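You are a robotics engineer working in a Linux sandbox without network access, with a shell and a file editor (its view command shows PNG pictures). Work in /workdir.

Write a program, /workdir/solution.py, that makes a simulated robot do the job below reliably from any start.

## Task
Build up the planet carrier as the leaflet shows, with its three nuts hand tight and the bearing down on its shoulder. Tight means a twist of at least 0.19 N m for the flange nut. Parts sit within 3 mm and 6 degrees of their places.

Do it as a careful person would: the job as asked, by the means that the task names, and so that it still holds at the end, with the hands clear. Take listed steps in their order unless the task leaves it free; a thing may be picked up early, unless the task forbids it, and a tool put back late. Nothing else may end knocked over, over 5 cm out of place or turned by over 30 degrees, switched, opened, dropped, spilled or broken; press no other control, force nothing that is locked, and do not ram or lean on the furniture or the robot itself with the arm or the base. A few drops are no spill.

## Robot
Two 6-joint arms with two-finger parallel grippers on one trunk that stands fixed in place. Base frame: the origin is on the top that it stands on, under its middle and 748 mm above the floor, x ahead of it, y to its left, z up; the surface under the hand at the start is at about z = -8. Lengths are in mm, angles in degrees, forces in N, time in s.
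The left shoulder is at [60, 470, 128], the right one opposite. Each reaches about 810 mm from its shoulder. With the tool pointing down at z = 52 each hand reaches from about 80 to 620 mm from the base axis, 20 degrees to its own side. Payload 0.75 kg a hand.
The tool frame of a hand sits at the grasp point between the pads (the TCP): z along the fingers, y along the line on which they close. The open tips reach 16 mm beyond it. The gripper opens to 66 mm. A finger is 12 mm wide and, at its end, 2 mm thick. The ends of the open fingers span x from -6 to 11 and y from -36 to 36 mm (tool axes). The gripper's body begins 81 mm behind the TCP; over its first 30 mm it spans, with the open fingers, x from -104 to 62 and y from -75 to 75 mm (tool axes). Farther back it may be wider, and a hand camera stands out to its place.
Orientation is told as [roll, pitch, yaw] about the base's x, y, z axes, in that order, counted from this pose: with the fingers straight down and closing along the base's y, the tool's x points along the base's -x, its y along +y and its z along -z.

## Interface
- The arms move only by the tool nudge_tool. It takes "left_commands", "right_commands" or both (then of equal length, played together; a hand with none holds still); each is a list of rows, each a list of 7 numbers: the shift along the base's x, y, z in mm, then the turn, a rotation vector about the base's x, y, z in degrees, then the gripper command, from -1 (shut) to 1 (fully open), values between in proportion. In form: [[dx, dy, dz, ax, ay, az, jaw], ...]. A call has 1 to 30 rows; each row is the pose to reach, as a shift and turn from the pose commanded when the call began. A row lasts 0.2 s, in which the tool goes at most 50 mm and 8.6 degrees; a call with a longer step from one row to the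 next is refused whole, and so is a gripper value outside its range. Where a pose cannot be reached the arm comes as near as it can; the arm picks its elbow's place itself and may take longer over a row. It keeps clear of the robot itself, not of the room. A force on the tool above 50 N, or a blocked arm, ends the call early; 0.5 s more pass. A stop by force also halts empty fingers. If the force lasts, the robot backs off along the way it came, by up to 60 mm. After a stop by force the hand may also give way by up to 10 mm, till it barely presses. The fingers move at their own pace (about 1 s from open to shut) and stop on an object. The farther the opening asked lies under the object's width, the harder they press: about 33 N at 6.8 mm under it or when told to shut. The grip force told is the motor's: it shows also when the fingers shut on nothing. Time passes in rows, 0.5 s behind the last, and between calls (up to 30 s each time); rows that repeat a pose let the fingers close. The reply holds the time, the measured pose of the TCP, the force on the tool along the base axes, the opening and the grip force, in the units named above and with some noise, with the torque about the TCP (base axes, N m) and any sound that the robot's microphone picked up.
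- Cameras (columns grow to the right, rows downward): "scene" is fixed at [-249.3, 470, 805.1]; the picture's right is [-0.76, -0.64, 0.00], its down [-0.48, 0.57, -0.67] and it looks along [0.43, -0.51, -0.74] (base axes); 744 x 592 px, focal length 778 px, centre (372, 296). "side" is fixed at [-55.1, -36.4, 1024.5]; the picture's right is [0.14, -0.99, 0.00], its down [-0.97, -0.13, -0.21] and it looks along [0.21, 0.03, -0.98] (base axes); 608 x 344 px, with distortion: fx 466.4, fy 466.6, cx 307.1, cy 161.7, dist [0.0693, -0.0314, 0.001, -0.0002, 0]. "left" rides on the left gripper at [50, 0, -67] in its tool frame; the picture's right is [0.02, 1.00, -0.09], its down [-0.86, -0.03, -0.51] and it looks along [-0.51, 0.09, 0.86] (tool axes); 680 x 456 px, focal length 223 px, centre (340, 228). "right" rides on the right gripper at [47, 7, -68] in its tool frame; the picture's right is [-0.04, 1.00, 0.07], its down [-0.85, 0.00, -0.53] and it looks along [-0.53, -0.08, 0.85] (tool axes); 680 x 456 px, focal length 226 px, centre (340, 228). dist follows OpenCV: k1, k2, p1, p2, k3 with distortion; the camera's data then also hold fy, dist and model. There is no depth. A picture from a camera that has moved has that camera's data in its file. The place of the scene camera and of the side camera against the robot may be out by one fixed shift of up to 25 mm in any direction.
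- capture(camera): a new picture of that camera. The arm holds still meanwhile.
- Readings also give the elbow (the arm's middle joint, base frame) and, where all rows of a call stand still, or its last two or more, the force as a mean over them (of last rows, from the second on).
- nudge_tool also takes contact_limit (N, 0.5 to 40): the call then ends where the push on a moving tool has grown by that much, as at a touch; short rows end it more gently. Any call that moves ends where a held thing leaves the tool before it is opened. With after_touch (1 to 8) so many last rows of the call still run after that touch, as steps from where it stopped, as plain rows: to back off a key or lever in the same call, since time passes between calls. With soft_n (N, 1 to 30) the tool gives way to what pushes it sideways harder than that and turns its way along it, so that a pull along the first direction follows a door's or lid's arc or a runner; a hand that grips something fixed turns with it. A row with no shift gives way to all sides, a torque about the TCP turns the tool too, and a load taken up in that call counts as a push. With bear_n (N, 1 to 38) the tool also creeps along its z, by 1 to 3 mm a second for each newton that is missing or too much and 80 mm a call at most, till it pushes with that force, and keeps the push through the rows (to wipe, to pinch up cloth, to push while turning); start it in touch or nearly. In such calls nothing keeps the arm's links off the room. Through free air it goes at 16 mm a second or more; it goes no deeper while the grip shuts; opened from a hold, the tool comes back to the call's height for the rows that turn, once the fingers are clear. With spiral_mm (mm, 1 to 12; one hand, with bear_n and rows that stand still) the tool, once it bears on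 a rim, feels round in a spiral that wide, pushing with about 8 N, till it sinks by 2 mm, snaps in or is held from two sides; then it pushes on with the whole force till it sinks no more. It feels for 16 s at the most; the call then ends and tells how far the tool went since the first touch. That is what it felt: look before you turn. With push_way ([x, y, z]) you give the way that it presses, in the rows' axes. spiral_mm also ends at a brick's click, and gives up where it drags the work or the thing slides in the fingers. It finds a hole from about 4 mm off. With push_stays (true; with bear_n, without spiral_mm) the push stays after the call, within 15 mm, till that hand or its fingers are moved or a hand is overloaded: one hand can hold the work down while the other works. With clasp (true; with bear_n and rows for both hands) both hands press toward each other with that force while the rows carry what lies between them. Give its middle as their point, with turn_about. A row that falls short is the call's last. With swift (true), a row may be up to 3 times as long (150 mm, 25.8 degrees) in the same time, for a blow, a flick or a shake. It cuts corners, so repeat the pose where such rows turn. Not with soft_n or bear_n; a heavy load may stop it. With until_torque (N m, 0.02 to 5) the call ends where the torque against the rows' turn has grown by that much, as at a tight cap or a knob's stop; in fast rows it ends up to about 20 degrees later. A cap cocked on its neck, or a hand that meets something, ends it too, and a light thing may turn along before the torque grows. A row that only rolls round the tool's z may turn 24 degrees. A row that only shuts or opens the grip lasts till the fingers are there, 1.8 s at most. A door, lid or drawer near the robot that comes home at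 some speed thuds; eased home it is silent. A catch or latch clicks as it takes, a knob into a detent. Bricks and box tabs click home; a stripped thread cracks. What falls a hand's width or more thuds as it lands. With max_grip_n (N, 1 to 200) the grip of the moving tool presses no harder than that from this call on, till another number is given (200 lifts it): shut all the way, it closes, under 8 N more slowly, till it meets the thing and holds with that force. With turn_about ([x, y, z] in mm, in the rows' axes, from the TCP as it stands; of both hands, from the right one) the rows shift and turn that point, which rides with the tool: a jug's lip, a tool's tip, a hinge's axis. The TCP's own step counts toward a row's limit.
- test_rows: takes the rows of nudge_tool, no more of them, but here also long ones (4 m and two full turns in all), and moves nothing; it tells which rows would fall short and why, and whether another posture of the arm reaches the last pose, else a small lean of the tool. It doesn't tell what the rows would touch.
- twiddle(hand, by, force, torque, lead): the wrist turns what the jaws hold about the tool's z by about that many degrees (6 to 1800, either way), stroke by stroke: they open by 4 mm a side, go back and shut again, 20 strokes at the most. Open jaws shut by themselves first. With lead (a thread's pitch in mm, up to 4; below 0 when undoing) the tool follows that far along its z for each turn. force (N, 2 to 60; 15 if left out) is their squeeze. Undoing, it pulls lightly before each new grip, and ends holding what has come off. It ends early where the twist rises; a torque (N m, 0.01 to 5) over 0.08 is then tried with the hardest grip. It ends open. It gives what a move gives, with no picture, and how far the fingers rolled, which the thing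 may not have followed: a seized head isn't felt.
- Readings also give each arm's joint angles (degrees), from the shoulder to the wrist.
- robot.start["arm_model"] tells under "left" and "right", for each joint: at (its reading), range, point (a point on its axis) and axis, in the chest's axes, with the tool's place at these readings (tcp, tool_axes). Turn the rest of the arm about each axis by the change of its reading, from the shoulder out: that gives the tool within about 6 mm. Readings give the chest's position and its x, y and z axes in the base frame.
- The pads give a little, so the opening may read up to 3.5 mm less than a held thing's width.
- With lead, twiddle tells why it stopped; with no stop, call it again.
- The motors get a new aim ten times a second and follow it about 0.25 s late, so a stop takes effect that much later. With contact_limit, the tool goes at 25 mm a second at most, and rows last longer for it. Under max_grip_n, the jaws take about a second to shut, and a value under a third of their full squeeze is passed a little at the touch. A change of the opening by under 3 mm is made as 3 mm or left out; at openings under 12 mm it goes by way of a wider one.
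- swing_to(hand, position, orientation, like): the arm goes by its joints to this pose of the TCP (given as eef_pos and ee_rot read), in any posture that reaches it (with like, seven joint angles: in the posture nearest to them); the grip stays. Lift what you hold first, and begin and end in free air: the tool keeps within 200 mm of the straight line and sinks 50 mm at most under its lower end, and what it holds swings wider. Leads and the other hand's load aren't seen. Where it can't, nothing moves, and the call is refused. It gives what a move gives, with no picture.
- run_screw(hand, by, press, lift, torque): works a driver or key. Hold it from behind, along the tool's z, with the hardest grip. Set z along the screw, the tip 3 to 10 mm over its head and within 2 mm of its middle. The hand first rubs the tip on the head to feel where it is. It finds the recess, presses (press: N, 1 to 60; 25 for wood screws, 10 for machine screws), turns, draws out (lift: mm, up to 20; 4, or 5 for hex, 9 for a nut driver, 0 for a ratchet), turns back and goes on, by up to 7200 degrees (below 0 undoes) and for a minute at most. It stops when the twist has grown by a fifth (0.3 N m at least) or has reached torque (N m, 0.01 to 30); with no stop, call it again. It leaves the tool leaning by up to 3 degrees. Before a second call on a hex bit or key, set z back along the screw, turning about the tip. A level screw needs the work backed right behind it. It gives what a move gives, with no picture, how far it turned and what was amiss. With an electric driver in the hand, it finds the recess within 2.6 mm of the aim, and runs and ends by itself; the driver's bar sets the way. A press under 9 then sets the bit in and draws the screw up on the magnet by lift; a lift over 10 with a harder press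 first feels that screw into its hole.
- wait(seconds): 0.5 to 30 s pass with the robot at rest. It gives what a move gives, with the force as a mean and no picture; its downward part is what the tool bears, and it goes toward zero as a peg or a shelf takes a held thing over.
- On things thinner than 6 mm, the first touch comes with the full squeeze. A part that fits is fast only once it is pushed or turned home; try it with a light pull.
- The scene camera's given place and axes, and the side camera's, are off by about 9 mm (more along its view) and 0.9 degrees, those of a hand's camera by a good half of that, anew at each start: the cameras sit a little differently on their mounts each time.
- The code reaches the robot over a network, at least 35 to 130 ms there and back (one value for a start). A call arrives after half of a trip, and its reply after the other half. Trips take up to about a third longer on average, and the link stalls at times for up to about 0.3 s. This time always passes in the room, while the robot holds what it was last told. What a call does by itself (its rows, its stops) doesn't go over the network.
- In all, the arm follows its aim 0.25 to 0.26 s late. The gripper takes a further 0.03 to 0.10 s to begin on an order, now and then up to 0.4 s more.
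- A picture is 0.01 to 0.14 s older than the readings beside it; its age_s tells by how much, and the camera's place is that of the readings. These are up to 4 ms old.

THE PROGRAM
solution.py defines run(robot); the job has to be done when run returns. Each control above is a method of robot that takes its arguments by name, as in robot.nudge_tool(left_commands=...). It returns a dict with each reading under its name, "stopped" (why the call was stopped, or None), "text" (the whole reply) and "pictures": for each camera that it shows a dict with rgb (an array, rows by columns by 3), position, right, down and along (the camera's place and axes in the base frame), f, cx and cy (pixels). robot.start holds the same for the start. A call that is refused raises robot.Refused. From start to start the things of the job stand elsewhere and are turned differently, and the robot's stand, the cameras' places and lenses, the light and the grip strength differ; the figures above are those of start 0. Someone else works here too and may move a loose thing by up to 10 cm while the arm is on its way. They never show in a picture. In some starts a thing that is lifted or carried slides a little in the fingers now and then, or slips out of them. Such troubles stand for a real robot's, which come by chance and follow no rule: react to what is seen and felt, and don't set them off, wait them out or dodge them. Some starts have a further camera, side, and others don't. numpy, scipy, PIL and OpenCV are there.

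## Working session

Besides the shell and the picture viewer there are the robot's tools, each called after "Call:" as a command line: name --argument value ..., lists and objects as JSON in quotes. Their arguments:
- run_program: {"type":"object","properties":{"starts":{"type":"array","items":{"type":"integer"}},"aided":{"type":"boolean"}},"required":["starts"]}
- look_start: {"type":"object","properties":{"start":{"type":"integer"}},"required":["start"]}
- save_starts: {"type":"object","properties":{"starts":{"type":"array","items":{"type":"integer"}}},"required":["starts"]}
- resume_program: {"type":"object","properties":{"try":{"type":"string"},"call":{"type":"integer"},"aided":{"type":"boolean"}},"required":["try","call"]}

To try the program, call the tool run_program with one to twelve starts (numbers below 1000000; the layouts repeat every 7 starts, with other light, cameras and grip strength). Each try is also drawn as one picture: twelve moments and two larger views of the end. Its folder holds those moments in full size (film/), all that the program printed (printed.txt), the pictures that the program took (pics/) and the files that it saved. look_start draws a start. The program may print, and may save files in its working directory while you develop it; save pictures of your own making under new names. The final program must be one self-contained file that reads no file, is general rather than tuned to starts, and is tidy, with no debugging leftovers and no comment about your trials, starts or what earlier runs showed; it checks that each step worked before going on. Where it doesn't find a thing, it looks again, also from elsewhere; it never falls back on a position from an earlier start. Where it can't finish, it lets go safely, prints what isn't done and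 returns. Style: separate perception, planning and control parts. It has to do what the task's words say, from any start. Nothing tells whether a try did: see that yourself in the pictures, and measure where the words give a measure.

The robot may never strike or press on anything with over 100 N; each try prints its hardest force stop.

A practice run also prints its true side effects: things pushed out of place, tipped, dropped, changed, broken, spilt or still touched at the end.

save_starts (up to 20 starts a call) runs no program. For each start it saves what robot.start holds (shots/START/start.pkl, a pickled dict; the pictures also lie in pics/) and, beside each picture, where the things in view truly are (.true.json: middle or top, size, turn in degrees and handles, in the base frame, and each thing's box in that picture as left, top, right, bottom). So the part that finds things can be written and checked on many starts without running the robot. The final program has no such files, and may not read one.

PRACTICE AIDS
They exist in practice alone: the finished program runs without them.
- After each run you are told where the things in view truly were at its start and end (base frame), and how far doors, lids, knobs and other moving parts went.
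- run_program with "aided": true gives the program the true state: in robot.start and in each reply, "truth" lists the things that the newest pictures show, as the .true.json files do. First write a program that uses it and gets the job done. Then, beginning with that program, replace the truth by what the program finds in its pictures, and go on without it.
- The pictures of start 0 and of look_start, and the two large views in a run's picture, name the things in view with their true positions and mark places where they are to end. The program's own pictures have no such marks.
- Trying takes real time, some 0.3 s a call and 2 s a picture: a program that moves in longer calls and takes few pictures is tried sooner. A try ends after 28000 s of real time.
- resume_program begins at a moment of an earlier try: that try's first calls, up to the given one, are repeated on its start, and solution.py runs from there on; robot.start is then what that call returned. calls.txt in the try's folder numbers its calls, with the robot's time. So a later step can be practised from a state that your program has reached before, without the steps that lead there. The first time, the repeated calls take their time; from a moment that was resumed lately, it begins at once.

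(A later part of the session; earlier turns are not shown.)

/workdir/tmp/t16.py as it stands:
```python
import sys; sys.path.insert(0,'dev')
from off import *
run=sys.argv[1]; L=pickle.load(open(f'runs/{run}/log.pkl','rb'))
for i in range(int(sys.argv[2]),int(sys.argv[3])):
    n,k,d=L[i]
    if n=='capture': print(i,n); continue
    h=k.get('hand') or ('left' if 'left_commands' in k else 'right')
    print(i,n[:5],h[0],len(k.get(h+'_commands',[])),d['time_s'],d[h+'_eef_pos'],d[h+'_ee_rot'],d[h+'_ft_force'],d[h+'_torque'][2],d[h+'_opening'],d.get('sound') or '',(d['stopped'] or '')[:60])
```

```bash
cd /workdir; cat src/40_scene.py
```

```text
# ==================================================================================================
# Perception: the scene, and the arms' calibration on it
# ==================================================================================================

VIEW_SPREAD = np.repeat([0.25, 0.05 * DEG], 3)
UNCALIBRATED = np.repeat([20.0, 5 * DEG], 3)
WORK_AREA = (-60.0, -520.0, 400.0, 520.0)
SUSPECTED = 0.2
SEEN = 0.3
FOUND = 0.36
SURELY_SEEN = 0.45


def camera_rows(points, gradient, eye):
    """Pixels that edge points move along their normals when the camera shifts and turns."""
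    return -np.c_[gradient, np.cross(points - eye, gradient)]


def finger_edges(opening):
    points, tangents = [], []
    for finger in fingers(opening):
        for first, last, count in FINGER_EDGES:
            points.append(np.linspace(finger[first], finger[last], count + 2)[1:-1])
            tangents.append(np.tile(unit(finger[last] - finger[first]), (count, 1)))
    return np.vstack(points), np.vstack(tangents)


def fit_freely(part, view, reach):
    """A big part as one view shows it, whose camera may be far from where it is thought to be."""
    level = level_shifts(reach, 2.0)
    rises = np.arange(-(reach // 8), reach // 8 + 1) * 4.0
    shifts = np.vstack([level + unit(view.camera.p - part.pose.p) * rise for rise in rises])
    turns = all_turns(part.shape) if reach < 8 else np.radians([0, -3, 3, -6, 6])
    part = align(part, [view], (), shifts, turns)
    part = fit(part, [view], spread=UNCALIBRATED, blurs=(4, 3, 3, 2, 2, 1.5, 1, 1))
    return part, agreement(part, [view])


class Relief:
    """The height of what stands around a place, with its outlines drawn a little in and out."""

    REACH, PITCH = 130.0, 2.0

    def __init__(self, parts, place):
        self.corner = place[:2] - self.REACH
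        cells = place + level_shifts(self.REACH, self.PITCH)
        self.strides = (int(np.sqrt(len(cells))), 1)
        self.heights = np.full((2, len(cells)), place[2], np.float32)
        for part, (heights, margin) in itertools.product(parts, zip(self.heights, (-2.5, 4.0))):
            solid = apart(cells, part.pose.p) >= part.shape.bore * part.is_upright - margin
            for *centre, radius, top in part.columns():
                inside = (apart(cells[:, :2], centre) < radius + margin) & solid
                heights[inside] = np.maximum(heights[inside], top)

    def rises(self, part, shifts):
        """For each level shift, the least and the most by which the part must rise to lie on top."""
        skin = part.skin
        cells = np.add.outer(np.int32(shifts[:, :2] / self.PITCH) @ self.strides,
                             np.int32((skin[:, :2] - self.corner) / self.PITCH + 0.5) @ self.strides)
        return (self.heights.take(cells, axis=1, mode="clip") - np.float32(skin[:, 2])).max(axis=2)


class Search:
    """Looks for a part, however it lies, within 30 mm of the place of a probe."""

    DOUBT = 30
    NO_SHIFT = np.zeros((1, 3))

    def __init__(self, probe, views, others):
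        self.probe, self.others, self.relief = probe, others, Relief(others, probe.pose.p)
        self.views = sorted(filter(lambda view: view.faces(probe), views),
                            key=lambda view: apart(view.project(probe.pose.p), view.centre * (1, 0.6)))

    def guesses(self):
        """Rough poses in which the shape seems to show, each with a score."""
        probe, shifts, guesses = self.probe, level_shifts(30, 2.0), []
        spun, views = probe.shape.spun(), self.views[:3]
        for turn, needs_prop in all_tilts(spun) if len(views) > 1 else ():
            pose = Pose(turn @ probe.pose.R, probe.middle - turn[:, 2] * probe.height / 2)
            part = Part(spun, pose, probe.scale)
            least, most = self.relief.rises(part, shifts)
            landings = (shifts + np.outer(least, UP))[(most > least + 0.3) | (not needs_prop)]
            if len(landings):
                part = align(part, views, (), landings)
                score = echoes(part, views, self.others, self.NO_SHIFT, self.DOUBT)[0]
                guesses.append((probe.at(part.pose), score))
        return sorted(guesses, key=lambda guess: -guess[1])[:8]

    def refine(self, part):
        """A guess fitted freely, or as it would rest by itself if that fits as well, and its score."""
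        views, others = self.views[:5], self.others
        part = align(part, views, others, box_points(*[(-1.2, 0, 1.2)] * 3), all_turns(part.shape))
        part = fit(part, views, others, np.repeat([3.0, 8 * DEG], 3), blurs=(2.5, 2, 1.5, 1, 1))
        least, most = self.relief.rises(part, self.NO_SHIFT)[:, 0]
        score = agreement(part, views, others, self.DOUBT) - 0.06 if least < 3 and most > -3 else 0.0
        rest = min(part.shape.rests, key=lambda rest: abs(rest * DEG - part.pose.tilt)) * DEG
        if abs(rest - part.pose.tilt) < 15 * DEG:
            resting, _ = locate(self._resting(part, rest), views, others, 2.0)
            resting_score = agreement(resting, views, others, self.DOUBT)
            if resting_score > score:
                return resting, resting_score
        return part, score

    def _resting(self, part, tilt):
        tipping = heading(azimuth(part.pose.R[:, 2]) + np.pi / 2) * (tilt - part.pose.tilt)
        tipped = part.at(part.pose.stepped(np.r_[0, 0, 0, tipping]))
        tipped.pose = tipped.pose.shifted(part.middle - tipped.middle)
        return part.at(tipped.pose.shifted(UP * self.relief.rises(tipped, self.NO_SHIFT)[0]))


class Scene:
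    """What is known: the table's height, the kit's size, the parts and the arms' errors."""

    def __init__(self, chains):
        self.chains = list(chains)
        self.to_mount = dict(KIT)
        self.lost_at = None
        self.reset()

    def reset(self):
        self.table, self.scale, self.parts = -8.0, 1.0, []
        for chain in self.chains:
            chain.errors[:] = 0

    def loose(self, shape):
        return [part for part in self.parts if part.shape is shape]

    def astray(self):
        """The loose parts that have fallen over or lie on something."""
        return [part for part in self.parts[1:]
                if not part.is_upright or part.pose.p[2] > self.table + 7]

    def neighbours(self, parts):
        return [other for other in self.parts[1:] if other not in parts
                and any(apart(other.middle, part.middle) < other.radius + 45 for part in parts)]

    def missing(self):
        """The kind of each part that is still to be mounted and whose place isn't known."""
        return [shape for shape, count in self.to_mount.items()
                for _ in range(count - len(self.loose(shape)))]

    def note_mounted(self, fitting, place):
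        self.carrier.shape = self.carrier.shape.joined(fitting.shape, np.r_[place, fitting.seat])
        self.to_mount[fitting.shape] -= 1

    @property
    def carrier(self):
        return self.parts[0]

    def discover_carrier(self, view):
        """Looks for the carrier in one view of an arm that need not be calibrated."""
        trials = [fit_freely(part, view, 2.0)
                  for scale in np.arange(0.86, 1.16, 0.03)
                  for part in spot(CARRIER, [view], scale, self.table, WORK_AREA, 2, pitch=2.0)]
        part, score = max(trials, key=lambda trial: trial[1], default=(None, 0))
        if score < SEEN:
            return False
        self.scale = part.scale
        self.parts = [part.at(Pose.upright(np.r_[part.pose.p[:2], self.table], part.pose.yaw))]
        view.camera = self.carrier.pose @ part.pose.inverse() @ view.camera
        return True

    def register(self, view):
        """Places a view's camera by the carrier; False if the view does not show it."""
        best, best_score = None, SEEN
        for reach in (8.0, 32.0):
            part, score = fit_freely(self.carrier, view, reach)
            if score > best_score:
                best, best_score = part, score
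            if score > 0.5:
                break
        if best:
            view.camera = self.carrier.pose @ best.pose.inverse() @ view.camera
        return best is not None

    def misfit(self, view):
        """How far the carrier seems to shift if the camera is put where the arm's model has it."""
        seen = view.camera.inverse().apply(self.carrier.pose.p)
        return np.linalg.norm(view.chain.camera(view.q).apply(seen) - self.carrier.pose.p)

    def adjust(self, views, blurs):
        """Bundle adjustment: fits the cameras, the arms' errors and the scene to all views."""
        spread = np.concatenate([Chain.ERROR_SPREAD] * len(self.chains) + [(8.0, 0.08)]
                                + [(30.0, 30.0, 0.5)] * len(self.parts))
        for blur in blurs:
            state = np.concatenate([chain.errors for chain in self.chains]
                                   + [(self.table + 8, self.scale - 1), [0] * 3 * len(self.parts)])
            normal, right, solved = np.diag(spread ** -2.0), -state / spread ** 2, []
            for view in views:
                system = self._equations(view, blur, len(spread))
                system = system.T @ system
                solved.append(np.linalg.solve(system[:6, :6], system[:6, 6:]))
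                reduced = system[6:-1, 6:] - system[6:-1, :6] @ solved[-1]
                normal, right = normal + reduced[:, :-1], right + reduced[:, -1]
            step = np.linalg.solve(normal, right)
            for view, camera in zip(views, solved):
                view.camera = view.camera.stepped(camera @ np.r_[-step, 1])
            self._apply(step)

    def _equations(self, view, blur, count):
        """Weighted rows of one view: its camera's step, the common unknowns, the wanted value."""
        errors = len(Chain.ERROR_SPREAD)
        own, common = 6 + errors * self.chains.index(view.chain), 6 + errors * len(self.chains)
        tie = np.zeros((6, count + 7))
        tie[:, :6] = np.eye(6)
        tie[:, own:own + errors] = -view.chain.error_jacobian(view.q)
        tie[:, -1] = view.camera.step_to(view.chain.camera(view.q))
        blocks = [tie / VIEW_SPREAD[:, None]]

        mount, (points, tangents) = view.chain.mount(), finger_edges(view.opening)
        normals = view.normals(points, tangents, mount)
        offset, weight = view.nearest_edges(view.project(points, mount), normals, 2 * blur)
        rows = np.zeros((len(points), count + 7))
        gradient = view.gradient(points, normals, mount)
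        rows[:, own + errors - 6:own + errors] = camera_rows(points, gradient, mount.p)
        rows[:, -1] = offset
        blocks.append(rows * np.sqrt(0.005 * weight)[:, None])

        for index, part in enumerate(self.parts):
            matched = view.faces(part) and view.match(part, self.parts, blur)
            if matched and (len(self.parts) == 1 or agreement(part, [view], self.parts) > 0.2):
                points, gradient, offset, weight = matched
                arms, first = points - part.pose.p, common + 2 + 3 * index
                rows = np.zeros((len(points), count + 7))
                rows[:, :6] = camera_rows(points, gradient, view.camera.p)
                rows[:, common] = gradient[:, 2]
                rows[:, common + 1] = (gradient * arms).sum(1) / self.scale * (index == 0)
                rows[:, first:first + 3] = np.c_[gradient[:, :2], np.cross(arms, gradient)[:, 2]]
                rows[:, -1] = offset
                blocks.append(rows * np.sqrt(weight)[:, None])
        return np.vstack(blocks)

    def _apply(self, step):
        for chain in self.chains:
            chain.errors, step = chain.errors + step[:len(chain.errors)], step[len(chain.errors):]
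        self.table, self.scale = self.table + step[0], self.scale + step[1]
        for part, (x, y, turn) in zip(self.parts, step[2:].reshape(-1, 3)):
            part.pose, part.scale = part.pose.stepped(np.r_[x, y, step[0], 0, 0, turn]), self.scale

    def detect(self, shape, views, count):
        """Up to `count` parts of a shape that stand on the table and are not yet in the scene."""
        trials = []
        for part in spot(shape, views, self.scale, self.table, WORK_AREA, 3 * len(self.parts) + 6):
            near = [view for view in views if view.faces(part)]
            if near and has_room(part, self.parts):
                trials.append(locate(part, near, self.parts, 2.0))
        return likeliest(trials, SEEN)[:count]

    def tiles(self, targets, reach):
        """Places on the table, 60 mm apart, that cover what lies within reach of the targets."""
        tiles = box_points(np.arange(-100, 520, 60), np.arange(-600, 601, 60), [self.table])
        return tiles[apart(tiles[:, None, :2], np.array(targets)[:, :2]).min(axis=1) < reach]

    def scan(self, shape, views, tiles, least):
        """Parts of a kind around the tiles, however they lie, that are not yet in the scene."""
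        others = self.parts[1:] if shape is self.carrier.shape else self.parts
        views = [view.without(others) for view in views]
        searches = [Search(Part(shape, Pose.upright(tile, self.carrier.pose.yaw), self.scale), views,
                           [other for other in others if apart(other.pose.p, tile) < 200])
                    for tile in tiles]
        guesses = [(search, part, score) for search in searches for part, score in search.guesses()
                   if all(apart(part.middle, chain.shoulder) > 130 for chain in self.chains)]
        guesses.sort(key=lambda guess: -guess[2])
        trials = [search.refine(part) for search, part, _ in guesses[:40]]
        P('scan', shape.name, [(p.middle.round().tolist(), round(p.pose.tilt / DEG), round(azimuth(p.pose.R[:, 2]) / DEG), round(float(s), 2)) for p, s in sorted(trials, key=lambda t: -t[1])[:4]])  #dev
        return likeliest(trials, least)

    def follow(self, part, view, hidden_by=(), trust=1.0):
        """Measures a part anew; returns how far it has moved, or None if it is not to be seen."""
        others = [other for other in self.parts if other is not part] + list(hidden_by)
        z = self.table if part.pose.p[2] < self.table + 7 else part.pose.p[2]
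        level = part.at(Pose.upright((*part.pose.p[:2], z), part.pose.yaw)) if part.is_upright else part
        found = fit(level, [view], others, np.r_[trust, trust, ON_TABLE[2:5], trust / part.radius])
        score = agreement(found, [view], others)
        moved, moved_score = locate(level, [view], others, 6.0)
        if moved_score > score + 0.08:
            found, score = moved, moved_score
        P('follow', part.shape.name, found.pose.p - part.pose.p, round(wrap(found.pose.yaw - part.pose.yaw) / DEG, 1), round(score, 2), round(moved_score, 2)); draw(view, [found] + others, 'follow')  #dev
        if score < SEEN:
            return None
        distance, part.pose = apart(found.pose.p, part.pose.p), found.pose
        return distance

    def refresh(self, views):
        """Measures anew the parts that the views should show; returns those that they don't."""
        gone = []
        for part in self.parts:
            near = [view for view in views
                    if view.faces(part) and len(view.evidence(part, self.parts)) > 40]
            if len(near) > 1:
                found, score = locate(part, near, self.parts, 6.0)
                P('refresh', part.shape.name, found.pose.p - part.pose.p, len(near), round(score, 2))  #dev
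                if score > SEEN:
                    part.pose = found.pose
                else:
                    gone.append(part)
        return gone

    def seated(self, fitting, place):
        """The part as it is to sit on the carrier."""
        pose = Pose.upright(self.carrier.point((*place, fitting.seat)), self.carrier.pose.yaw)
        return Part(fitting.shape, pose, self.scale)

    def on_seat(self, fitting, place, views, least):
        """The part that the views show on its counterpart and how far it stands proud, or None."""
        seated, big = self.seated(fitting, place), fitting.shape is COVER
        way = (fitting.entry - fitting.seat) * self.scale
        part = align(seated, views, self.parts, np.outer(np.arange(-2, way + 4, 0.5), UP),
                     (0.0,) if big else all_turns(fitting.shape))
        slack = np.r_[0.15, 0.15, 3.0, 0.2 * DEG, 0.2 * DEG, 0.1] * (10 if big else 1)
        part = fit(part, views, self.parts, slack)
        score, proud = agreement(part, views, self.parts), part.pose.p[2] - seated.pose.p[2]
        P('on_seat', part.shape.name, round(proud, 2), round(score, 2), round(part.pose.tilt / DEG, 1)); draw(views[0], [part, self.carrier], 'seat')  #dev
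        return (part, proud) if score > least and proud < way - 2.5 else None


def has_room(part, others):
    columns = np.vstack([other.columns() for other in others] + [MAST[:1]])
    return (apart(columns[:, :2], part.middle[:2]) - columns[:, 2]).min() > 0.75 * part.radius - 2


def likeliest(trials, least):
    """Of parts with their scores, the best first, those that reach `least` and don't overlap."""
    found = []
    for part, score in sorted(trials, key=lambda trial: -trial[1]):
        if score > least and has_room(part, found):
            found.append(part)
    return found


def measure_hold(load, view):
    """A held part as it sits in the tool now, for it may have slid; None if it isn't seen."""
    big = load.shape is COVER
    tilt = (2.0 if big else 0.1) * DEG
    before = load.at(view.tool @ load.pose)
    turns = all_turns(load.shape) if not big else np.radians(np.arange(-20, 21, 2))
    slid = align(before, [view], (), np.outer(np.arange(-10, 16, 0.5), UP), turns)
    slid = fit(slid, [view], (), np.r_[0.3, 0.3, 3.0, tilt, tilt, 0.1])
    score = agreement(slid, [view])
    P('hold', load.shape.name, view.tool.R.T @ (slid.pose.p - before.pose.p), view.tool.R.T @ before.pose.step_to(slid.pose)[3:] / DEG, round(agreement(before, [view]), 2), round(score, 2)); draw(view, [slid], 'hold')  #dev
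    return slid.at(view.tool.inverse() @ slid.pose) if score > SEEN else None
```

```bash
cd /workdir; cat tmp/t28.py; python tmp/t28.py 023_start16 carrier 2.5 | head -40; echo; python tmp/t28.py 023_start32 carrier 2.5 | head -40
```

```text
# when did things move?  t28.py run name
import pickle,sys,numpy as np
L=pickle.load(open(f'/workdir/runs/{sys.argv[1]}/log.pkl','rb')); last=None; thr=float(sys.argv[3]) if len(sys.argv)>3 else 1.5
for i,(n,k,d) in enumerate(L):
    for e in d.get('truth') or []:
        if e['name'].split()[-1]==sys.argv[2]:
            c=np.r_[e['centre'],e['yaw']]
            if last is None or np.abs(c-last).max()>thr:
                r=next(x[2] for x in L[i::-1] if 'left_eef_pos' in x[2])
                print(i,n[:5],c.astype(int).tolist(),r['time_s'],'L',np.int32(r['left_eef_pos']+r['left_ee_rot']).tolist(),'R',np.int32(r['right_eef_pos']+r['right_ee_rot']).tolist()); last=c
0 start [218, -6, 24, -99] 0.0 L [442, 360, 205, 0, 1, 0] R [345, -61, 204, -1, 0, 0]
717 nudge [242, 47, 24, -81] 810.1 L [182, 293, 190, -1, 3, -56] R [218, -11, 108, 0, 3, 69]
925 nudge [252, 108, 24, -66] 1052.4 L [184, 292, 194, -1, 2, -56] R [236, 41, 107, 2, 0, 178]
1198 nudge [254, 172, 24, -70] 1390.3 L [252, 113, 108, 1, 4, -17] R [183, -291, 191, 0, 1, 54]
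1400 nudge [253, 194, 24, -75] 1610.7 L [254, 174, 114, 1, 3, -22] R [182, -291, 190, 0, 1, 53]
1619 nudge [254, 198, 24, -76] 1849.9 L [252, 197, 116, 0, 4, -27] R [182, -291, 191, 0, 1, 53]
1806 nudge [269, 215, 24, -63] 2053.0 L [252, 199, 114, -1, 3, -58] R [182, -291, 191, 0, 1, 53]

0 start [223, -6, 20, -132] 0.0 L [357, 215, 203, 0, 1, 0] R [345, -53, 200, -1, 0, 0]
251 nudge [240, -33, 20, -123] 379.8 L [188, 299, 193, 1, 2, -55] R [244, -28, 60, 2, 0, 68]
396 nudge [242, -30, 20, -122] 560.4 L [247, 9, 35, 1, 0, -33] R [183, -282, 193, 2, 0, 55]
1083 nudge [296, -14, 20, -122] 1400.8 L [277, -8, 84, -3, 0, -154] R [182, -281, 189, 2, 0, 55]
1148 nudge [354, 10, 20, -123] 1498.6 L [333, 11, 83, -3, 0, -154] R [182, -280, 192, 2, 0, 55]
```

```bash
cd /workdir; grep -n "cover" runs/023_start16/dbg.txt | head -30; L=$(grep -n "TAKE.*cover" runs/023_start16/dbg.txt | head -1 | cut -d: -f1); sed -n "${L},$((L+110))p" runs/023_start16/dbg.txt | cut -c1-160
```

```text
4:found cover [ 207.79 -233.43   -5.7 ] 0.83
299:TAKE 699 right cover [ 207.79 -233.43   -5.7 ] [ 60.  -6. 129.  -0.  58. -37.]
300:follow cover [-0.08  0.    0.1 ] -0.1 0.8 0.8
301:follow cover [ 0.34 -0.09 -0.15] 0.0 0.81 0.81
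303:follow cover [-0.03  0.13  0.05] 0.0 0.79 0.79
304:hold cover [-0.01 -0.   -0.06] [ 0.02 -0.06 -0.02] 0.79 0.79
305:hold cover [ 0.01 -0.02 -0.01] [-0.04 -0.01  0.01] 0.77 0.78
311:on_seat cover 21.07 0.76 1.5
313:hold cover [-0.3   0.1   0.02] [-0.23 -0.57 -0.  ] 0.76 0.78
314:hold cover [-0.01  0.    0.  ] [ 0.01 -0.   -0.  ] 0.78 0.78
319:on_seat cover 20.91 0.47 2.7
321:hold cover [-0.11  0.03 -0.02] [ 0.02 -0.2  -0.05] 0.76 0.75
322:hold cover [-0.    0.    0.01] [-0.    0.02 -0.02] 0.77 0.77
328:on_seat cover 23.55 0.31 1.3
330:hold cover [-0.23  0.02  0.01] [-0.02 -0.44 -0.03] 0.75 0.74
331:hold cover [-0.02  0.   -0.02] [-0.   -0.03 -0.02] 0.76 0.76
337:on_seat cover 21.37 0.76 0.7
339:hold cover [-0.05 -0.01 -0.  ] [-0.01 -0.07  0.02] 0.75 0.74
340:hold cover [ 0.   -0.    0.02] [-0.01  0.01  0.01] 0.76 0.76
346:on_seat cover 20.85 0.74 1.6
348:FAILURE 852 the cover does not go on
365:scan cover [([211.0, -231.0, 13.0], 0, 83, 0.77), ([241.0, -259.0, 13.0], 0, -23, 0.15), ([204.0, -277.0, 13.0], 0, -72, 0.08), ([182.0, -189.0, 13.0], 0, 146, 0.06)]
367:scan cover [([210.0, -231.0, 13.0], 0, 81, 0.77), ([241.0, -259.0, 13.0], 0, -3, 0.14), ([241.0, -259.0, 13.0], 0, -30, 0.14), ([241.0, -259.0, 13.0], 0, -30, 0.14)]
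369:FOUND 904 cover [ 210.49 -231.38   12.94] 0
371:TAKE 908 right cover [ 210.49 -231.39   -5.7 ] [ 59.  -5. 128.  -0.  58.  -8.]
372:follow cover [-0.01  0.09  0.04] 0.1 0.79 0.79
373:follow cover [-0.2  -0.18 -0.01] 0.0 0.79 0.79
375:follow cover [ 0.27  0.12 -0.16] -0.1 0.8 0.8
376:hold cover [-0.13  0.    0.  ] [ 0.02 -0.27  0.11] 0.72 0.74
377:hold cover [-0.02 -0.01 -0.01] [-0.02  0.    0.  ] 0.73 0.73
TAKE 699 right cover [ 207.79 -233.43   -5.7 ] [ 60.  -6. 129.  -0.  58. -37.]
follow cover [-0.08  0.    0.1 ] -0.1 0.8 0.8
follow cover [ 0.34 -0.09 -0.15] 0.0 0.81 0.81
shut [ 0.01 -0.31 -0.52] -0.891761379008706
follow cover [-0.03  0.13  0.05] 0.0 0.79 0.79
hold cover [-0.01 -0.   -0.06] [ 0.02 -0.06 -0.02] 0.79 0.79
hold cover [ 0.01 -0.02 -0.01] [-0.04 -0.01  0.01] 0.77 0.78
above 726 [-0.11 -0.29  1.92] [71. 30. 72.  0. 78.  3.]
entered [ 0.37  1.24 -0.03] 9.2
  press [ 0.3  0.5 -0.2] 6.2 4.9 24.1
  press [ 0.3  0.4 -0.3] 8.5 8.4 24.1
pressed 20.7
on_seat cover 21.07 0.76 1.5
RETRY
hold cover [-0.3   0.1   0.02] [-0.23 -0.57 -0.  ] 0.76 0.78
hold cover [-0.01  0.    0.  ] [ 0.01 -0.   -0.  ] 0.78 0.78
above 754 [-0.33  0.04  2.59] [71. 30. 72.  0. 79.  3.]
entered [ 0.33  1.66 -0.02] 10.4
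  press [ 0.  0. -0.] 7.4 8.1 24.1
pressed 21.0
on_seat cover 20.91 0.47 2.7
RETRY
hold cover [-0.11  0.03 -0.02] [ 0.02 -0.2  -0.05] 0.76 0.75
hold cover [-0.    0.    0.01] [-0.    0.02 -0.02] 0.77 0.77
above 781 [0.86 0.57 1.48] [71. 30. 72.  0. 78.  2.]
entered [2.27 1.1  0.17] 9.1
  press [-0.  -0.1  0. ] 6.1 2.8 24.1
  press [ 0.9  1.7 -0.4] 8.4 6.4 24.1
pressed 20.8
on_seat cover 23.55 0.31 1.3
RETRY
hold cover [-0.23  0.02  0.01] [-0.02 -0.44 -0.03] 0.75 0.74
hold cover [-0.02  0.   -0.02] [-0.   -0.03 -0.02] 0.76 0.76
above 808 [-1.33  1.29  1.41] [71. 30. 72.  0. 79.  3.]
entered [0.22 2.5  0.08] 9.1
  press [ 0.   0.1 -0.1] 6.1 4.5 24.1
  press [ 0.   0.1 -0.1] 7.7 5.8 24.1
pressed 21.0
on_seat cover 21.37 0.76 0.7
RETRY
hold cover [-0.05 -0.01 -0.  ] [-0.01 -0.07  0.02] 0.75 0.74
hold cover [ 0.   -0.    0.02] [-0.01  0.01  0.01] 0.76 0.76
above 834 [-0.66 -1.27  2.42] [71. 30. 72. -0. 80.  3.]
entered [-0.66 -0.74 -0.22] 11.0
  press [ 0.1  0.1 -0.2] 8.0 3.5 24.1
  press [ 0.1  0.  -0.3] 9.3 5.7 24.1
pressed 20.5
on_seat cover 20.85 0.74 1.6
RETRY
FAILURE 852 the cover does not go on
PUT 854 [ 207.95 -230.5    34.95] [ 60.  -4. 130.  -0.  57. -36.]
  press [ 1.3  0.7 -1.8] 0.0 -5.6 24.1
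  press [ 1.3  0.7 -4. ] 0.0 -5.4 24.1
  press [ 2.   1.2 -8.1] 0.0 -4.1 24.1
  press [  1.9   1.4 -12.5] 0.0 -4.7 24.1
  press [  2.    1.6 -15.9] 0.0 0.0 24.4
  press [  2.4   1.9 -17.1] 0.0 5.6 24.1
  press [  2.4   2.1 -17.3] -3.0 8.2 24.1
refresh carrier [ 5.16  4.22 -0.  ] 3 0.2
gone carrier [221.11  -5.73  -6.13]
scan carrier [([245.0, 47.0, 24.0], 0, 87, 0.73), ([242.0, -31.0, 25.0], 0, 178, 0.24), ([232.0, 55.0, 24.0], 0, -6, 0.15), ([236.0, 16.0, 25.0], 0, 112, 0.06)]
  scan 2 took 4 7 3
scan carrier [([245.0, 47.0, 25.0], 0, -56, 0.72)]
  scan 3 took 1 1 3
FOUND 891 carrier [244.67  47.33  24.55] 0
  truth [-2.7 -0.3 -0.5] 0
scan cover [([211.0, -231.0, 13.0], 0, 83, 0.77), ([241.0, -259.0, 13.0], 0, -23, 0.15), ([204.0, -277.0, 13.0], 0, -72, 0.08), ([182.0, -189.0, 13.0], 0, 146, 
  scan 4 took 20 7 3
scan cover [([210.0, -231.0, 13.0], 0, 81, 0.77), ([241.0, -259.0, 13.0], 0, -3, 0.14), ([241.0, -259.0, 13.0], 0, -30, 0.14), ([241.0, -259.0, 13.0], 0, -30, 0
  scan 5 took 3 1 3
FOUND 904 cover [ 210.49 -231.38   12.94] 0
  truth [-2.5  0.4  0.1] 0
TAKE 908 right cover [ 210.49 -231.39   -5.7 ] [ 59.  -5. 128.  -0.  58.  -8.]
follow cover [-0.01  0.09  0.04] 0.1 0.79 0.79
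follow cover [-0.2  -0.18 -0.01] 0.0 0.79 0.79
shut [0.05 0.2  0.33] -0.5917613790087088
follow cover [ 0.27  0.12 -0.16] -0.1 0.8 0.8
hold cover [-0.13  0.    0.  ] [ 0.02 -0.27  0.11] 0.72 0.74
hold cover [-0.02 -0.01 -0.01] [-0.02  0.    0.  ] 0.73 0.73
above 946 [-0.48 -0.    1.88] [  71.   43.   50.    0.   88. -108.]
entered [ 0.35  0.83 -0.59] 9.2
  press [0. 0. 0.] 6.2 1.0 24.4
  press [-0. -0. -0.] 9.1 3.0 24.4
  press [ 0.  -0.1 -0.1] 10.9 6.3 24.4
pressed 20.3
on_seat cover 19.6 0.63 0.5
RETRY
hold cover [-0.03 -0.06  0.04] [ 0.07 -0.11  0.06] 0.7 0.7
hold cover [-0.01 -0.    0.  ] [-0.01  0.01  0.01] 0.71 0.71
above 979 [ 0.41 -0.18  1.79] [  71.   43.   50.   -0.   88. -108.]
entered [ 0.19  1.52 -0.32] 10.0
  press [ 0.1  0.2 -0.1] 7.0 7.9 24.4
pressed 20.6
on_seat cover 20.75 0.69 0.8
RETRY
hold cover [-0.11 -0.03  0.01] [ 0.1  -0.21  0.05] 0.72 0.73
hold cover [ 0.01  0.01 -0.02] [0.05 0.01 0.01] 0.72 0.72
above 1005 [ 1.06 -0.23  1.9 ] [  71.   43.   49.   -0.   88. -108.]
entered [ 1.37  0.57 -0.11] 10.7
  press [ 0.2  0.5 -0.2] 7.7 5.0 24.4
pressed 20.7
on_seat cover 19.5 0.47 0.5
RETRY
hold cover [-0.11 -0.11 -0.02] [-0.03 -0.24  0.13] 0.7 0.71
hold cover [-0.01  0.03  0.01] [ 0.04  0.01 -0.03] 0.72 0.72
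above 1023 [-0.76  0.69  1.48] [  71.   43.   48.   -0.   89. -108.]
entered [-0.04  2.94 -0.76] 10.399999999999999
  press [0.  0.1 0. ] 7.4 4.2 24.4
  press [ 0.1 -0.  -0.1] 9.3 5.1 24.4
  press [ 0.1 -0.  -0.1] 10.7 4.5 24.4
  press [ 0.   0.1 -0.1] 12.4 3.5 24.4
```

```bash
cd /workdir; python tmp/t16.py 023_start16 708 720 | cut -c1-260; cat src/50_plan.py
```

```text
708 nudge r 2 798.6 [204.5, -232.7, 47.4] [0.2, 0.0, 96.3] [0.0, 0.1, 2.0] 0.01 38.9  
709 nudge r 2 799.6 [205.4, -231.7, 43.2] [0.2, 0.0, 96.3] [-0.6, 1.0, 3.1] 0.03 38.9  
710 nudge r 2 800.5 [205.5, -232.2, 40.0] [0.2, 0.0, 96.2] [0.1, -0.7, 1.1] -0.02 38.9  
711 nudge r 2 801.5 [205.8, -232.5, 38.2] [0.2, 0.0, 96.1] [-0.2, 0.5, 1.2] 0.0 38.9  
712 nudge r 2 802.5 [206.2, -233.0, 36.7] [0.2, -0.1, 96.0] [-1.1, 0.9, 1.7] 0.01 38.9  
713 nudge r 2 803.5 [205.5, -233.2, 35.2] [0.2, -0.2, 95.9] [0.5, 0.8, 1.9] 0.05 38.9  
714 nudge r 2 804.5 [205.6, -233.0, 34.3] [0.2, -0.2, 95.3] [0.6, 0.6, 1.5] 0.08 38.9  
715 nudge r 3 806.0 [205.5, -232.7, 33.9] [0.3, -0.3, 95.2] [0.9, 0.0, 4.7] 0.03 24.1  
716 capture
717 nudge r 16 810.1 [218.0, -11.4, 108.6] [0.0, 3.1, 69.0] [-1.7, -5.4, -8.5] 0.04 24.1  
718 capture
719 nudge r 2 811.2 [220.0, -5.6, 106.9] [0.0, 1.4, 68.7] [1.6, 0.8, -6.0] 0.05 24.1  
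# ==================================================================================================
# Planning
# ==================================================================================================

HOVER = 36.0
FINGER_ROOM = 14.0
GRIP_TURNS = np.radians(np.arange(0, 360, 10))
STEEPNESS = 2.4
AROUND = ring(1.0, 0.0, 12)[0]
WIDE_OPEN = 66.0
PAD = np.array([3.0, 0.0, 11.0])  # midway between the pads' ends, in tool axes
PAD_ON_AXIS = PAD * UP
LEANS = np.radians(np.arange(-56, 57, 8))
FINGER_SECTIONS = np.array([(-70, -32, 24, 8, 40), (-40, -22, 20, 5, 26), (-10, -11, 14, 2, 12),
                            (16, -2, 9, 0, 2)], float)  # z, then the spans in x and in y


def finger_points():
    layers = []
    for z in np.linspace(-70, 16, 15):
        x0, x1, y0, y1 = (np.interp(z, FINGER_SECTIONS[:, 0], c) for c in FINGER_SECTIONS.T[1:])
        layers.append(box_points(np.linspace(x0, x1, 5), np.linspace(y0, y1, 3), [z]))
    return np.vstack(layers)


FINGER_POINTS = finger_points()
BODY_POINTS = np.vstack([
    box_points(np.linspace(-104, 62, 7), np.linspace(-75, 75, 7), (-81, -110)),
    box_points((-140, -50, 0, 50), (-50, 0, 50), (-145,)),
    box_points((-50, 0, 50), (-50, 0, 50), (-200,)),
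    box_points((35, 55, 75), (-22, 0, 22), (-58, -90))])


def gripper_points(opening):
    finger = FINGER_POINTS + (0, opening / 2, 0)
    return np.vstack([finger, finger * (1, -1, 1), BODY_POINTS])


def opening_for(width):
    return min(width + FINGER_ROOM, WIDE_OPEN)


def pinching(point, yaw, lean=0.0, pad=PAD):
    """The tool with its pads at a point, or a little above it if they lean."""
    tool = tool_pose((0, 0, 0), yaw, lean)
    return tool.shifted(point + 5 * abs(lean) * UP - tool.apply(pad))


def grips(part, lean):
    """The poses in which the tool can stand around an upright part."""
    pad = PAD_ON_AXIS if part.shape is NUT and not lean else PAD
    return [pinching(part.point(part.shape.pinch), part.pose.yaw + turn, lean, pad)
            for turn in (GRIP_TURNS[::6] if part.shape is NUT else GRIP_TURNS)]


def odd_grips(part, lean):
    """The poses in which the tool can pinch a part, however that lies.

    Each comes with the width between the pads, and with whether the part keeps its turn in them.
    """
    axis, length, pinches = part.pose.R[:, 2], part.shape.height, []
    if part.is_upright:
        yield from ((tool, part.width, True) for tool in grips(part, lean))
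    else:
        across = [rotation(axis * turn) @ heading(azimuth(axis) + np.pi / 2) for turn in GRIP_TURNS]
        pinches = [(line, width * part.scale, part.point(UP * height), True)
                   for line in across for width, height in part.shape.pinches]
        pinches += [(way * axis, length * part.scale, part.middle, True) for way in (1, -1)]
    for line in map(heading, GRIP_TURNS):
        spread = (part.skin - part.middle) @ line
        pinches.append((line, np.ptp(spread), part.middle + line * (spread.max() + spread.min()) / 2, False))
    for line, width, point, is_firm in pinches:
        if abs(line[2]) < np.sin(26 * DEG):
            tool = tool_pose((0, 0, 0), azimuth(line) - np.pi / 2, roll=np.arcsin(line[2]))
            tool = tool.stepped(np.r_[0, 0, 0, line * lean])
            tool = tool.shifted(point - 1.5 * UP - tool.apply(PAD))
            points = tool.apply(gripper_points(width + 2))
            rise = max(part.skin[:, 2].min() + 1 - points[:, 2].min(), 0.0)
            if rise < 4.5 and not part.hides(points + UP * rise, tool.apply(-1e4 * UP), 0.0).any():
                yield tool.shifted(UP * rise), width, is_firm


def setting_down(load, place, yaw, lean):
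    """The tool's pose in which its load just touches the table at a place."""
    tool = tool_pose((0, 0, 0), yaw, lean)
    placed = load.at(tool @ load.pose)
    return tool.shifted(place - np.r_[placed.middle[:2], placed.skin[:, 2].min()])


def holding(load, target, like):
    """The tool's pose, turned about as `like` is, that has its load upright at the target."""
    turn = wrap(like.yaw - (target @ load.pose.inverse()).yaw)
    if load.shape is COVER:
        turn -= wrap(turn, COVER.period)
    return target @ Pose.upright((0, 0, 0), turn) @ load.pose.inverse()


def home(chain):
    position = np.array([190.0, 0.62 * chain.shoulder[1], 200.0])
    return tool_pose(position, azimuth(position - chain.shoulder))


def way_home(chain, tool):
    """Waypoints from a pose anywhere, as high as the arm gets, so as to pass over the leaflet."""
    def highest(pose):
        raised = (pose.shifted(UP * rise) for rise in np.arange(345 - pose.p[2], 0, -10))
        return next((high for high in raised if chain.reaches_easily(high)), pose)

    return [highest(tool), highest(home(chain)), home(chain)]


class Move(NamedTuple):
    """How an arm takes a part and where it lets go."""
    chain: Chain
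    part: Part
    width: float  # of the part between the pads
    opening: float  # of the fingers as they come down
    grip: Pose  # of the tool, in the part's axes
    release: Pose  # of the tool


class Planner:
    """Chooses poses and routes that the arms reach and that keep clear of everything."""

    def __init__(self, scene):
        self.scene = scene
        shoulders = [chain.shoulder[:2] for chain in scene.chains]
        self.stand = np.vstack([MAST] + [SHOULDER + (*xy, 0, 0) for xy in shoulders])
        self.open_table = np.vstack([xy + 200 * AROUND[:, :2] for xy in shoulders])
        self.failed = []

    @contextlib.contextmanager
    def trying(self, tool):
        """If what is done within this fails, poses like the given one count less from then on."""
        try:
            yield
        except Failure:
            self.failed.append(tool)
            raise

    def _mistrust(self, tool):
        return sum(12.0 for other in self.failed if apart(tool.p, other.p) < 15
                   and np.linalg.norm(tool.step_to(other)[3:]) < 25 * DEG)

    # ---- room ------------------------------------------------------------------------------------

    def _columns(self, ignore=(), above=-np.inf):
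        parts = [part.columns() for part in self.scene.parts if part not in ignore]
        columns = np.vstack([np.zeros((0, 4))] + parts)
        return columns[columns[:, 3] > above]

    def _inside(self, points):
        """How far points keep from the unseen room.

        The table is free around the arms and where parts have been; beyond, things may rise like a
        steep board.
        """
        free = [part.pose.p + (part.radius + 30) * AROUND for part in self.scene.parts]
        free = np.vstack([self.open_table] + [points[:, :2] for points in free])
        hull = self.open_table = cv2.convexHull(np.float32(free))[:, 0]
        outward = unit(np.roll(hull, -1, axis=0) - hull) @ [[0, -1], [1, 0]]
        beyond = (points[:, :2] @ outward.T - (hull @ outward.T).max(axis=0)).max(axis=1)
        for chain in self.scene.chains:
            beyond = np.minimum(beyond, apart(points, chain.shoulder) - 255)
        return (points[:, 2] - self.scene.table) / STEEPNESS - beyond

    def clearance(self, tool, opening, columns=None):
        """The gripper's least distance from the parts, the robot's stand and the unseen room."""
        points = tool.apply(gripper_points(opening))
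        columns = np.vstack([self.stand, self._columns() if columns is None else columns])
        columns = columns[(columns[:, 3] > points[:, 2].min()) & (apart(columns[:, :3], tool.p) < 330)]
        beside = np.hypot(points[:, :1] - columns[:, 0], points[:, 1:2] - columns[:, 1]) - columns[:, 2]
        return min(np.maximum(beside, points[:, 2:] - columns[:, 3]).min(initial=np.inf),
                   self._inside(points).min(), tool.apply(BODY_POINTS)[:, 2].min() - self.scene.table - 4)

    def free_spots(self, part):
        """Roomy places on the table, those first that lie on a short way to the carrier."""
        spots = box_points(np.arange(50, 260, 15), np.arange(-330, 331, 15), [self.scene.table])
        columns = np.vstack([self._columns([part]), self.stand + (0, 0, 30, 0)])
        room = (apart(spots[:, None, :2], columns[:, :2]) - columns[:, 2]).min(axis=1)
        room = np.minimum(room, self._inside(spots)) - part.radius
        way = apart(spots, part.pose.p) + 2 * apart(spots, self.scene.carrier.pose.p)
        chosen = []
        for i in np.argsort(way - 8 * np.minimum(room, 45)):
            if room[i] > 14 and all(apart(spots[i], other) > 45 for other in chosen):
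                chosen.append(spots[i])
        return chosen[:8]

    # ---- views -----------------------------------------------------------------------------------

    def viewpoint(self, chain, target, height, turn=0.0, lean=0.0, roll=0.0):
        """A tool pose whose camera sees `target`; `turn` counts from the way the arm points."""
        yaw = azimuth(target[:2] - chain.shoulder[:2]) + turn
        tool = tool_pose((0, 0, self.scene.table + height), yaw, lean, roll)
        camera = tool @ chain.mount()
        sight = camera.R @ (0, -0.35, 1)
        seen = camera.p + sight * (self.scene.table - camera.p[2]) / sight[2]
        return tool.shifted(np.r_[target[:2] - seen[:2], 0])

    def is_safe(self, chain, tool):
        return self.clearance(tool, WIDE_OPEN) > 12 and chain.reaches_easily(tool)

    def calibration_poses(self, chain):
        """Views of the carrier in which each wrist joint takes several angles."""
        variants = itertools.cycle([(150, 5, 0), (108, -8, 14), (125, 20, -14), (105, 0, 0),
                                    (135, 16, 16), (115, -6, -16)])
        for turn, (height, *tilt) in zip(np.linspace(-120, 120, 16), variants):
            pose = self.viewpoint(chain, self.scene.carrier.pose.p, height, *np.radians([turn, *tilt]))
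            if self.is_safe(chain, pose):
                yield pose

    def survey_poses(self, chain, targets, turn, lowest):
        """For each target the lowest safe view from right above it, if there is one."""
        poses = []
        for target in targets:
            choices = (self.viewpoint(chain, target, height, (turn + more) * DEG, 12 * DEG)
                       for height in range(lowest, 231, 30) for more in (0, 25, -25, 50, -50, 80, -80))
            poses += itertools.islice((pose for pose in choices if self.is_safe(chain, pose)), 1)
        return poses

    # ---- routes ----------------------------------------------------------------------------------

    def route(self, chain, q, goal, opening, load, stride):
        """Joint angles up, across and down to the goal, in an arc around the mast if need be."""
        points, floor = gripper_points(opening), 95.0
        if load:
            points = np.vstack([points, load.skin])
            floor = max([part.height for part in self.scene.parts[1:]] + [15]) + 10
        best, best_clearance = None, -np.inf
        lines = (chain.path(q, between + [goal], stride) for between in ([], [home(chain)]))
        for line, lift, bulge in itertools.product(filter(None, lines), (0, 60), (0, 35, 80)):
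            tools = [chain.tool(angles) for angles in [q] + line]
            tools = [tool.shifted(bulge * np.sin(phase) * heading(azimuth(tool.p)))
                     for tool, phase in zip(tools, np.linspace(0, np.pi, len(tools)))]
            tools = self._raised(tools, points, floor + lift)
            path = chain.path(q, tools + [goal], 1.3 * stride)
            clearances = [self.clearance(tool, opening) for tool in tools]
            if path and min(clearances) > best_clearance + 2:
                best, best_clearance = path, min(clearances)
                if best_clearance > min(14, clearances[0], clearances[-1]) - 2:
                    break
        if best is None:
            raise NoWay("the arm has no way there")
        return best

    def _raised(self, tools, points, floor):
        """The poses at heights that take the given points of the tool over everything."""
        columns, heights = self._columns(), []
        for tool in tools:
            placed = tool.apply(points)
            near = apart(placed[:, None, :2], columns[:, :2]) - columns[:, 2] < 20
            over = np.where(near, columns[:, 3] + 18, -np.inf)
            needed = np.maximum(over.max(axis=1, initial=self.scene.table + floor),
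                                placed[:, 2] + STEEPNESS * (6 - self._inside(placed)))
            heights.append(tool.p[2] + (needed - placed[:, 2]).max())
        places = np.array([tool.p for tool in tools])
        heights = np.maximum(heights, places[[0, -1], 2].min())
        heights[[0, -1]] = np.maximum(heights[[0, -1]], places[[0, -1], 2])
        along = np.cumsum(np.r_[0, apart(places[1:], places[:-1])])
        heights = (heights - np.abs(along[:, None] - along)).max(axis=1)
        return [tool.shifted(UP * (z - tool.p[2])) for tool, z in zip(tools, heights)]

    # ---- grips -----------------------------------------------------------------------------------

    @staticmethod
    def _ease(chain, tool):
        """How easily the arm comes down to a pose; -inf if it doesn't."""
        q = chain.solve(tool) if apart(tool.p, chain.shoulder) < 750 else None
        above = None if q is None else chain.solve(tool.shifted(UP * 90), q)
        if (above is None or above[2] < 32 * DEG or q[4] < 20 * DEG or above[4] < 12 * DEG
                or max(abs(q[5]), abs(above[5])) > 160 * DEG):
            return -np.inf
        return -abs(q[5]) * (10 if apart(tool.p, chain.shoulder) < 220 else 1)

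    def _rate(self, chain, tools, width, ignore):
        """How good each pose is for the tool to come down to; -inf for those that won't do."""
        columns = self._columns(ignore)
        rooms = [self.clearance(tool, opening_for(width), columns) for tool in tools]
        return np.array([min(room, 9.0) + self._ease(chain, tool) - self._mistrust(tool)
                         if room > 2 else -np.inf for tool, room in zip(tools, rooms)])

    def plan_reach(self, part):
        """The arm and the pose that suit best to stand upright around a part."""
        tools = grips(part, 0.0)
        merits = np.array([self._rate(chain, tools, part.width, ()) for chain in self.scene.chains])
        if merits.max() == -np.inf:
            raise Failure("no hand can get at the %s" % part.shape.name)
        i, j = best_index(merits)
        return self.scene.chains[i], tools[j]

    def plan_mounting(self, parts, seated):
        """How one of the parts gets from where it stands onto the seat; None if none does."""
        parts = [part for part in parts if part.shape is seated.shape and part.is_upright]
        for lean in np.radians([0] if seated.shape is NUT else [0, 8, -8]) if parts else ():
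            releases, best, best_merit = grips(seated, lean), None, -np.inf
            for chain in self.scene.chains:
                ends = self._rate(chain, releases, seated.width, parts)
                for part in parts if ends.max() > -np.inf else ():
                    tools = grips(part, lean)
                    merits = np.add.outer(self._rate(chain, tools, part.width, [part]), ends)
                    merits -= apart(part.pose.p, seated.pose.p) / 50
                    if part.shape is COVER:
                        turns = np.subtract.outer(GRIP_TURNS, GRIP_TURNS)
                        merits[np.abs(wrap(turns, COVER.period)) > DEG] = -np.inf
                    i, j = best_index(merits)
                    if merits[i, j] > best_merit:
                        best_merit = merits[i, j]
                        best = Move(chain, part, part.width, opening_for(part.width),
                                    part.pose.inverse() @ tools[i], releases[j])
            if best:
                return best
        return None

    # ---- parts that can't be mounted from where they are -------------------------------------------

    def plan_rescue(self, part, seated):
        """How a part gets to stand at a better place, or a step toward that; None if it can't."""
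        spots = self.free_spots(part)
        if part.shape is seated.shape:
            spots = [spot for spot in spots if self._mounts_from(part, spot, seated)]
        if part.is_upright:
            spots = [spot for spot in spots if np.linalg.norm(spot - part.pose.p) > 12]
        reaches = functools.lru_cache(None)(lambda chain, tool: self._ease(chain, tool) > -np.inf)
        options = sorted(itertools.product(self.scene.chains, self._rescues(part)),
                         key=lambda option: apart(option[0].shoulder, part.pose.p) / 100 - option[1][0])
        hopeless = set()
        for chain, (_, tool, width, opening, lean, rest) in options:
            if reaches(chain, tool):
                load = part.at(tool.inverse() @ part.pose)
                kind = (chain, lean, rest, setting_down(load, np.zeros(3), 0.0, lean).p[2] // 4)
                release = kind not in hopeless and self._release(chain, part, load, width, lean, spots)
                if release:
                    return Move(chain, part, width, opening, load.pose.inverse(), release)
                hopeless.add(kind)
        return None

    def _mounts_from(self, part, spot, seated):
        pose, part.pose = part.pose, Pose.upright(spot)
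        move = self.plan_mounting([part], seated)
        part.pose = pose
        return move is not None

    def _rescues(self, part):
        """Merit, tool pose, width, opening, lean at letting go and the part's tilt after that."""
        columns = self._columns([part], above=part.skin[:, 2].min() + 3)
        for lean in LEANS[2:-2]:
            for tool, width, is_firm in odd_grips(part, lean):
                openings = np.minimum(width + np.array([FINGER_ROOM, 9.0, 5.0]), WIDE_OPEN)
                margin, opening = max((self._margin(part, tool, width, opening, columns), opening)
                                      for opening in openings)
                if margin < 0.5:
                    continue
                merit = (2 * margin - 6 * abs(tool.R[2, 1]) - 5 * lean ** 2 - width / 10
                         + 30 * is_firm - self._mistrust(tool))
                axis = tool.R.T @ part.pose.R[:, 2]
                for final in LEANS:
                    tilt = np.arccos(np.clip(-axis @ (-np.sin(final), 0, np.cos(final)), -1, 1))
                    rest, fall = part.shape.settling(tilt / DEG)
                    yield merit - 5 * final ** 2 - (rest + fall) / 9, tool, width, opening, final, rest

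    def _margin(self, part, tool, width, opening, columns):
        """By how much the open fingers may stray as they come straight down to a grip."""
        if part.hides(tool.apply(gripper_points(opening)), tool.p + 1e4 * UP, 1.0).any():
            return 0.0
        return min(self.clearance(tool, opening, columns), 1 + (opening - width) / 4)

    def _release(self, chain, part, load, width, lean, spots):
        """The best pose to let go of a load at the first spot that has one, or None."""
        for spot in spots:
            tools = [setting_down(load, spot, yaw * DEG, lean) for yaw in range(0, 360, 20)]
            merits = self._rate(chain, tools, width, [part])
            for i in np.argsort(-merits):
                if merits[i] > -np.inf and self._can_go_on(part, tools[i] @ load.pose):
                    return tools[i]
        return None

    def _can_go_on(self, part, pose):
        """Whether a part that is let go in a pose stands then, or can be taken from its head's side."""
        if part.shape.settling(pose.tilt / DEG)[0] in (0, 180):
            return True
        pinch = np.r_[part.at(pose).point(part.shape.pinch)[:2], self.scene.table + part.radius]
        tools = [pinching(pinch, azimuth(way * pose.R[:, 2]), way * 40 * DEG) for way in (1, -1)]
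        return any(self._rate(chain, tools, part.width, [part]).max() > -np.inf
                   for chain in self.scene.chains)

    # ---- screwing ----------------------------------------------------------------------------------

    def roll_range(self, chain, q, opening):
        """The angles between which the last joint can roll without the gripper meeting anything."""
        ends = []
        for way in (-1, 1):
            end = q[5]
            for angle in np.arange(q[5], way * 166 * DEG, way * 5 * DEG):
                if self.clearance(chain.tool(np.r_[q[:5], angle]), opening) < 2:
                    break
                end = angle
            ends.append(end)
        return ends
```

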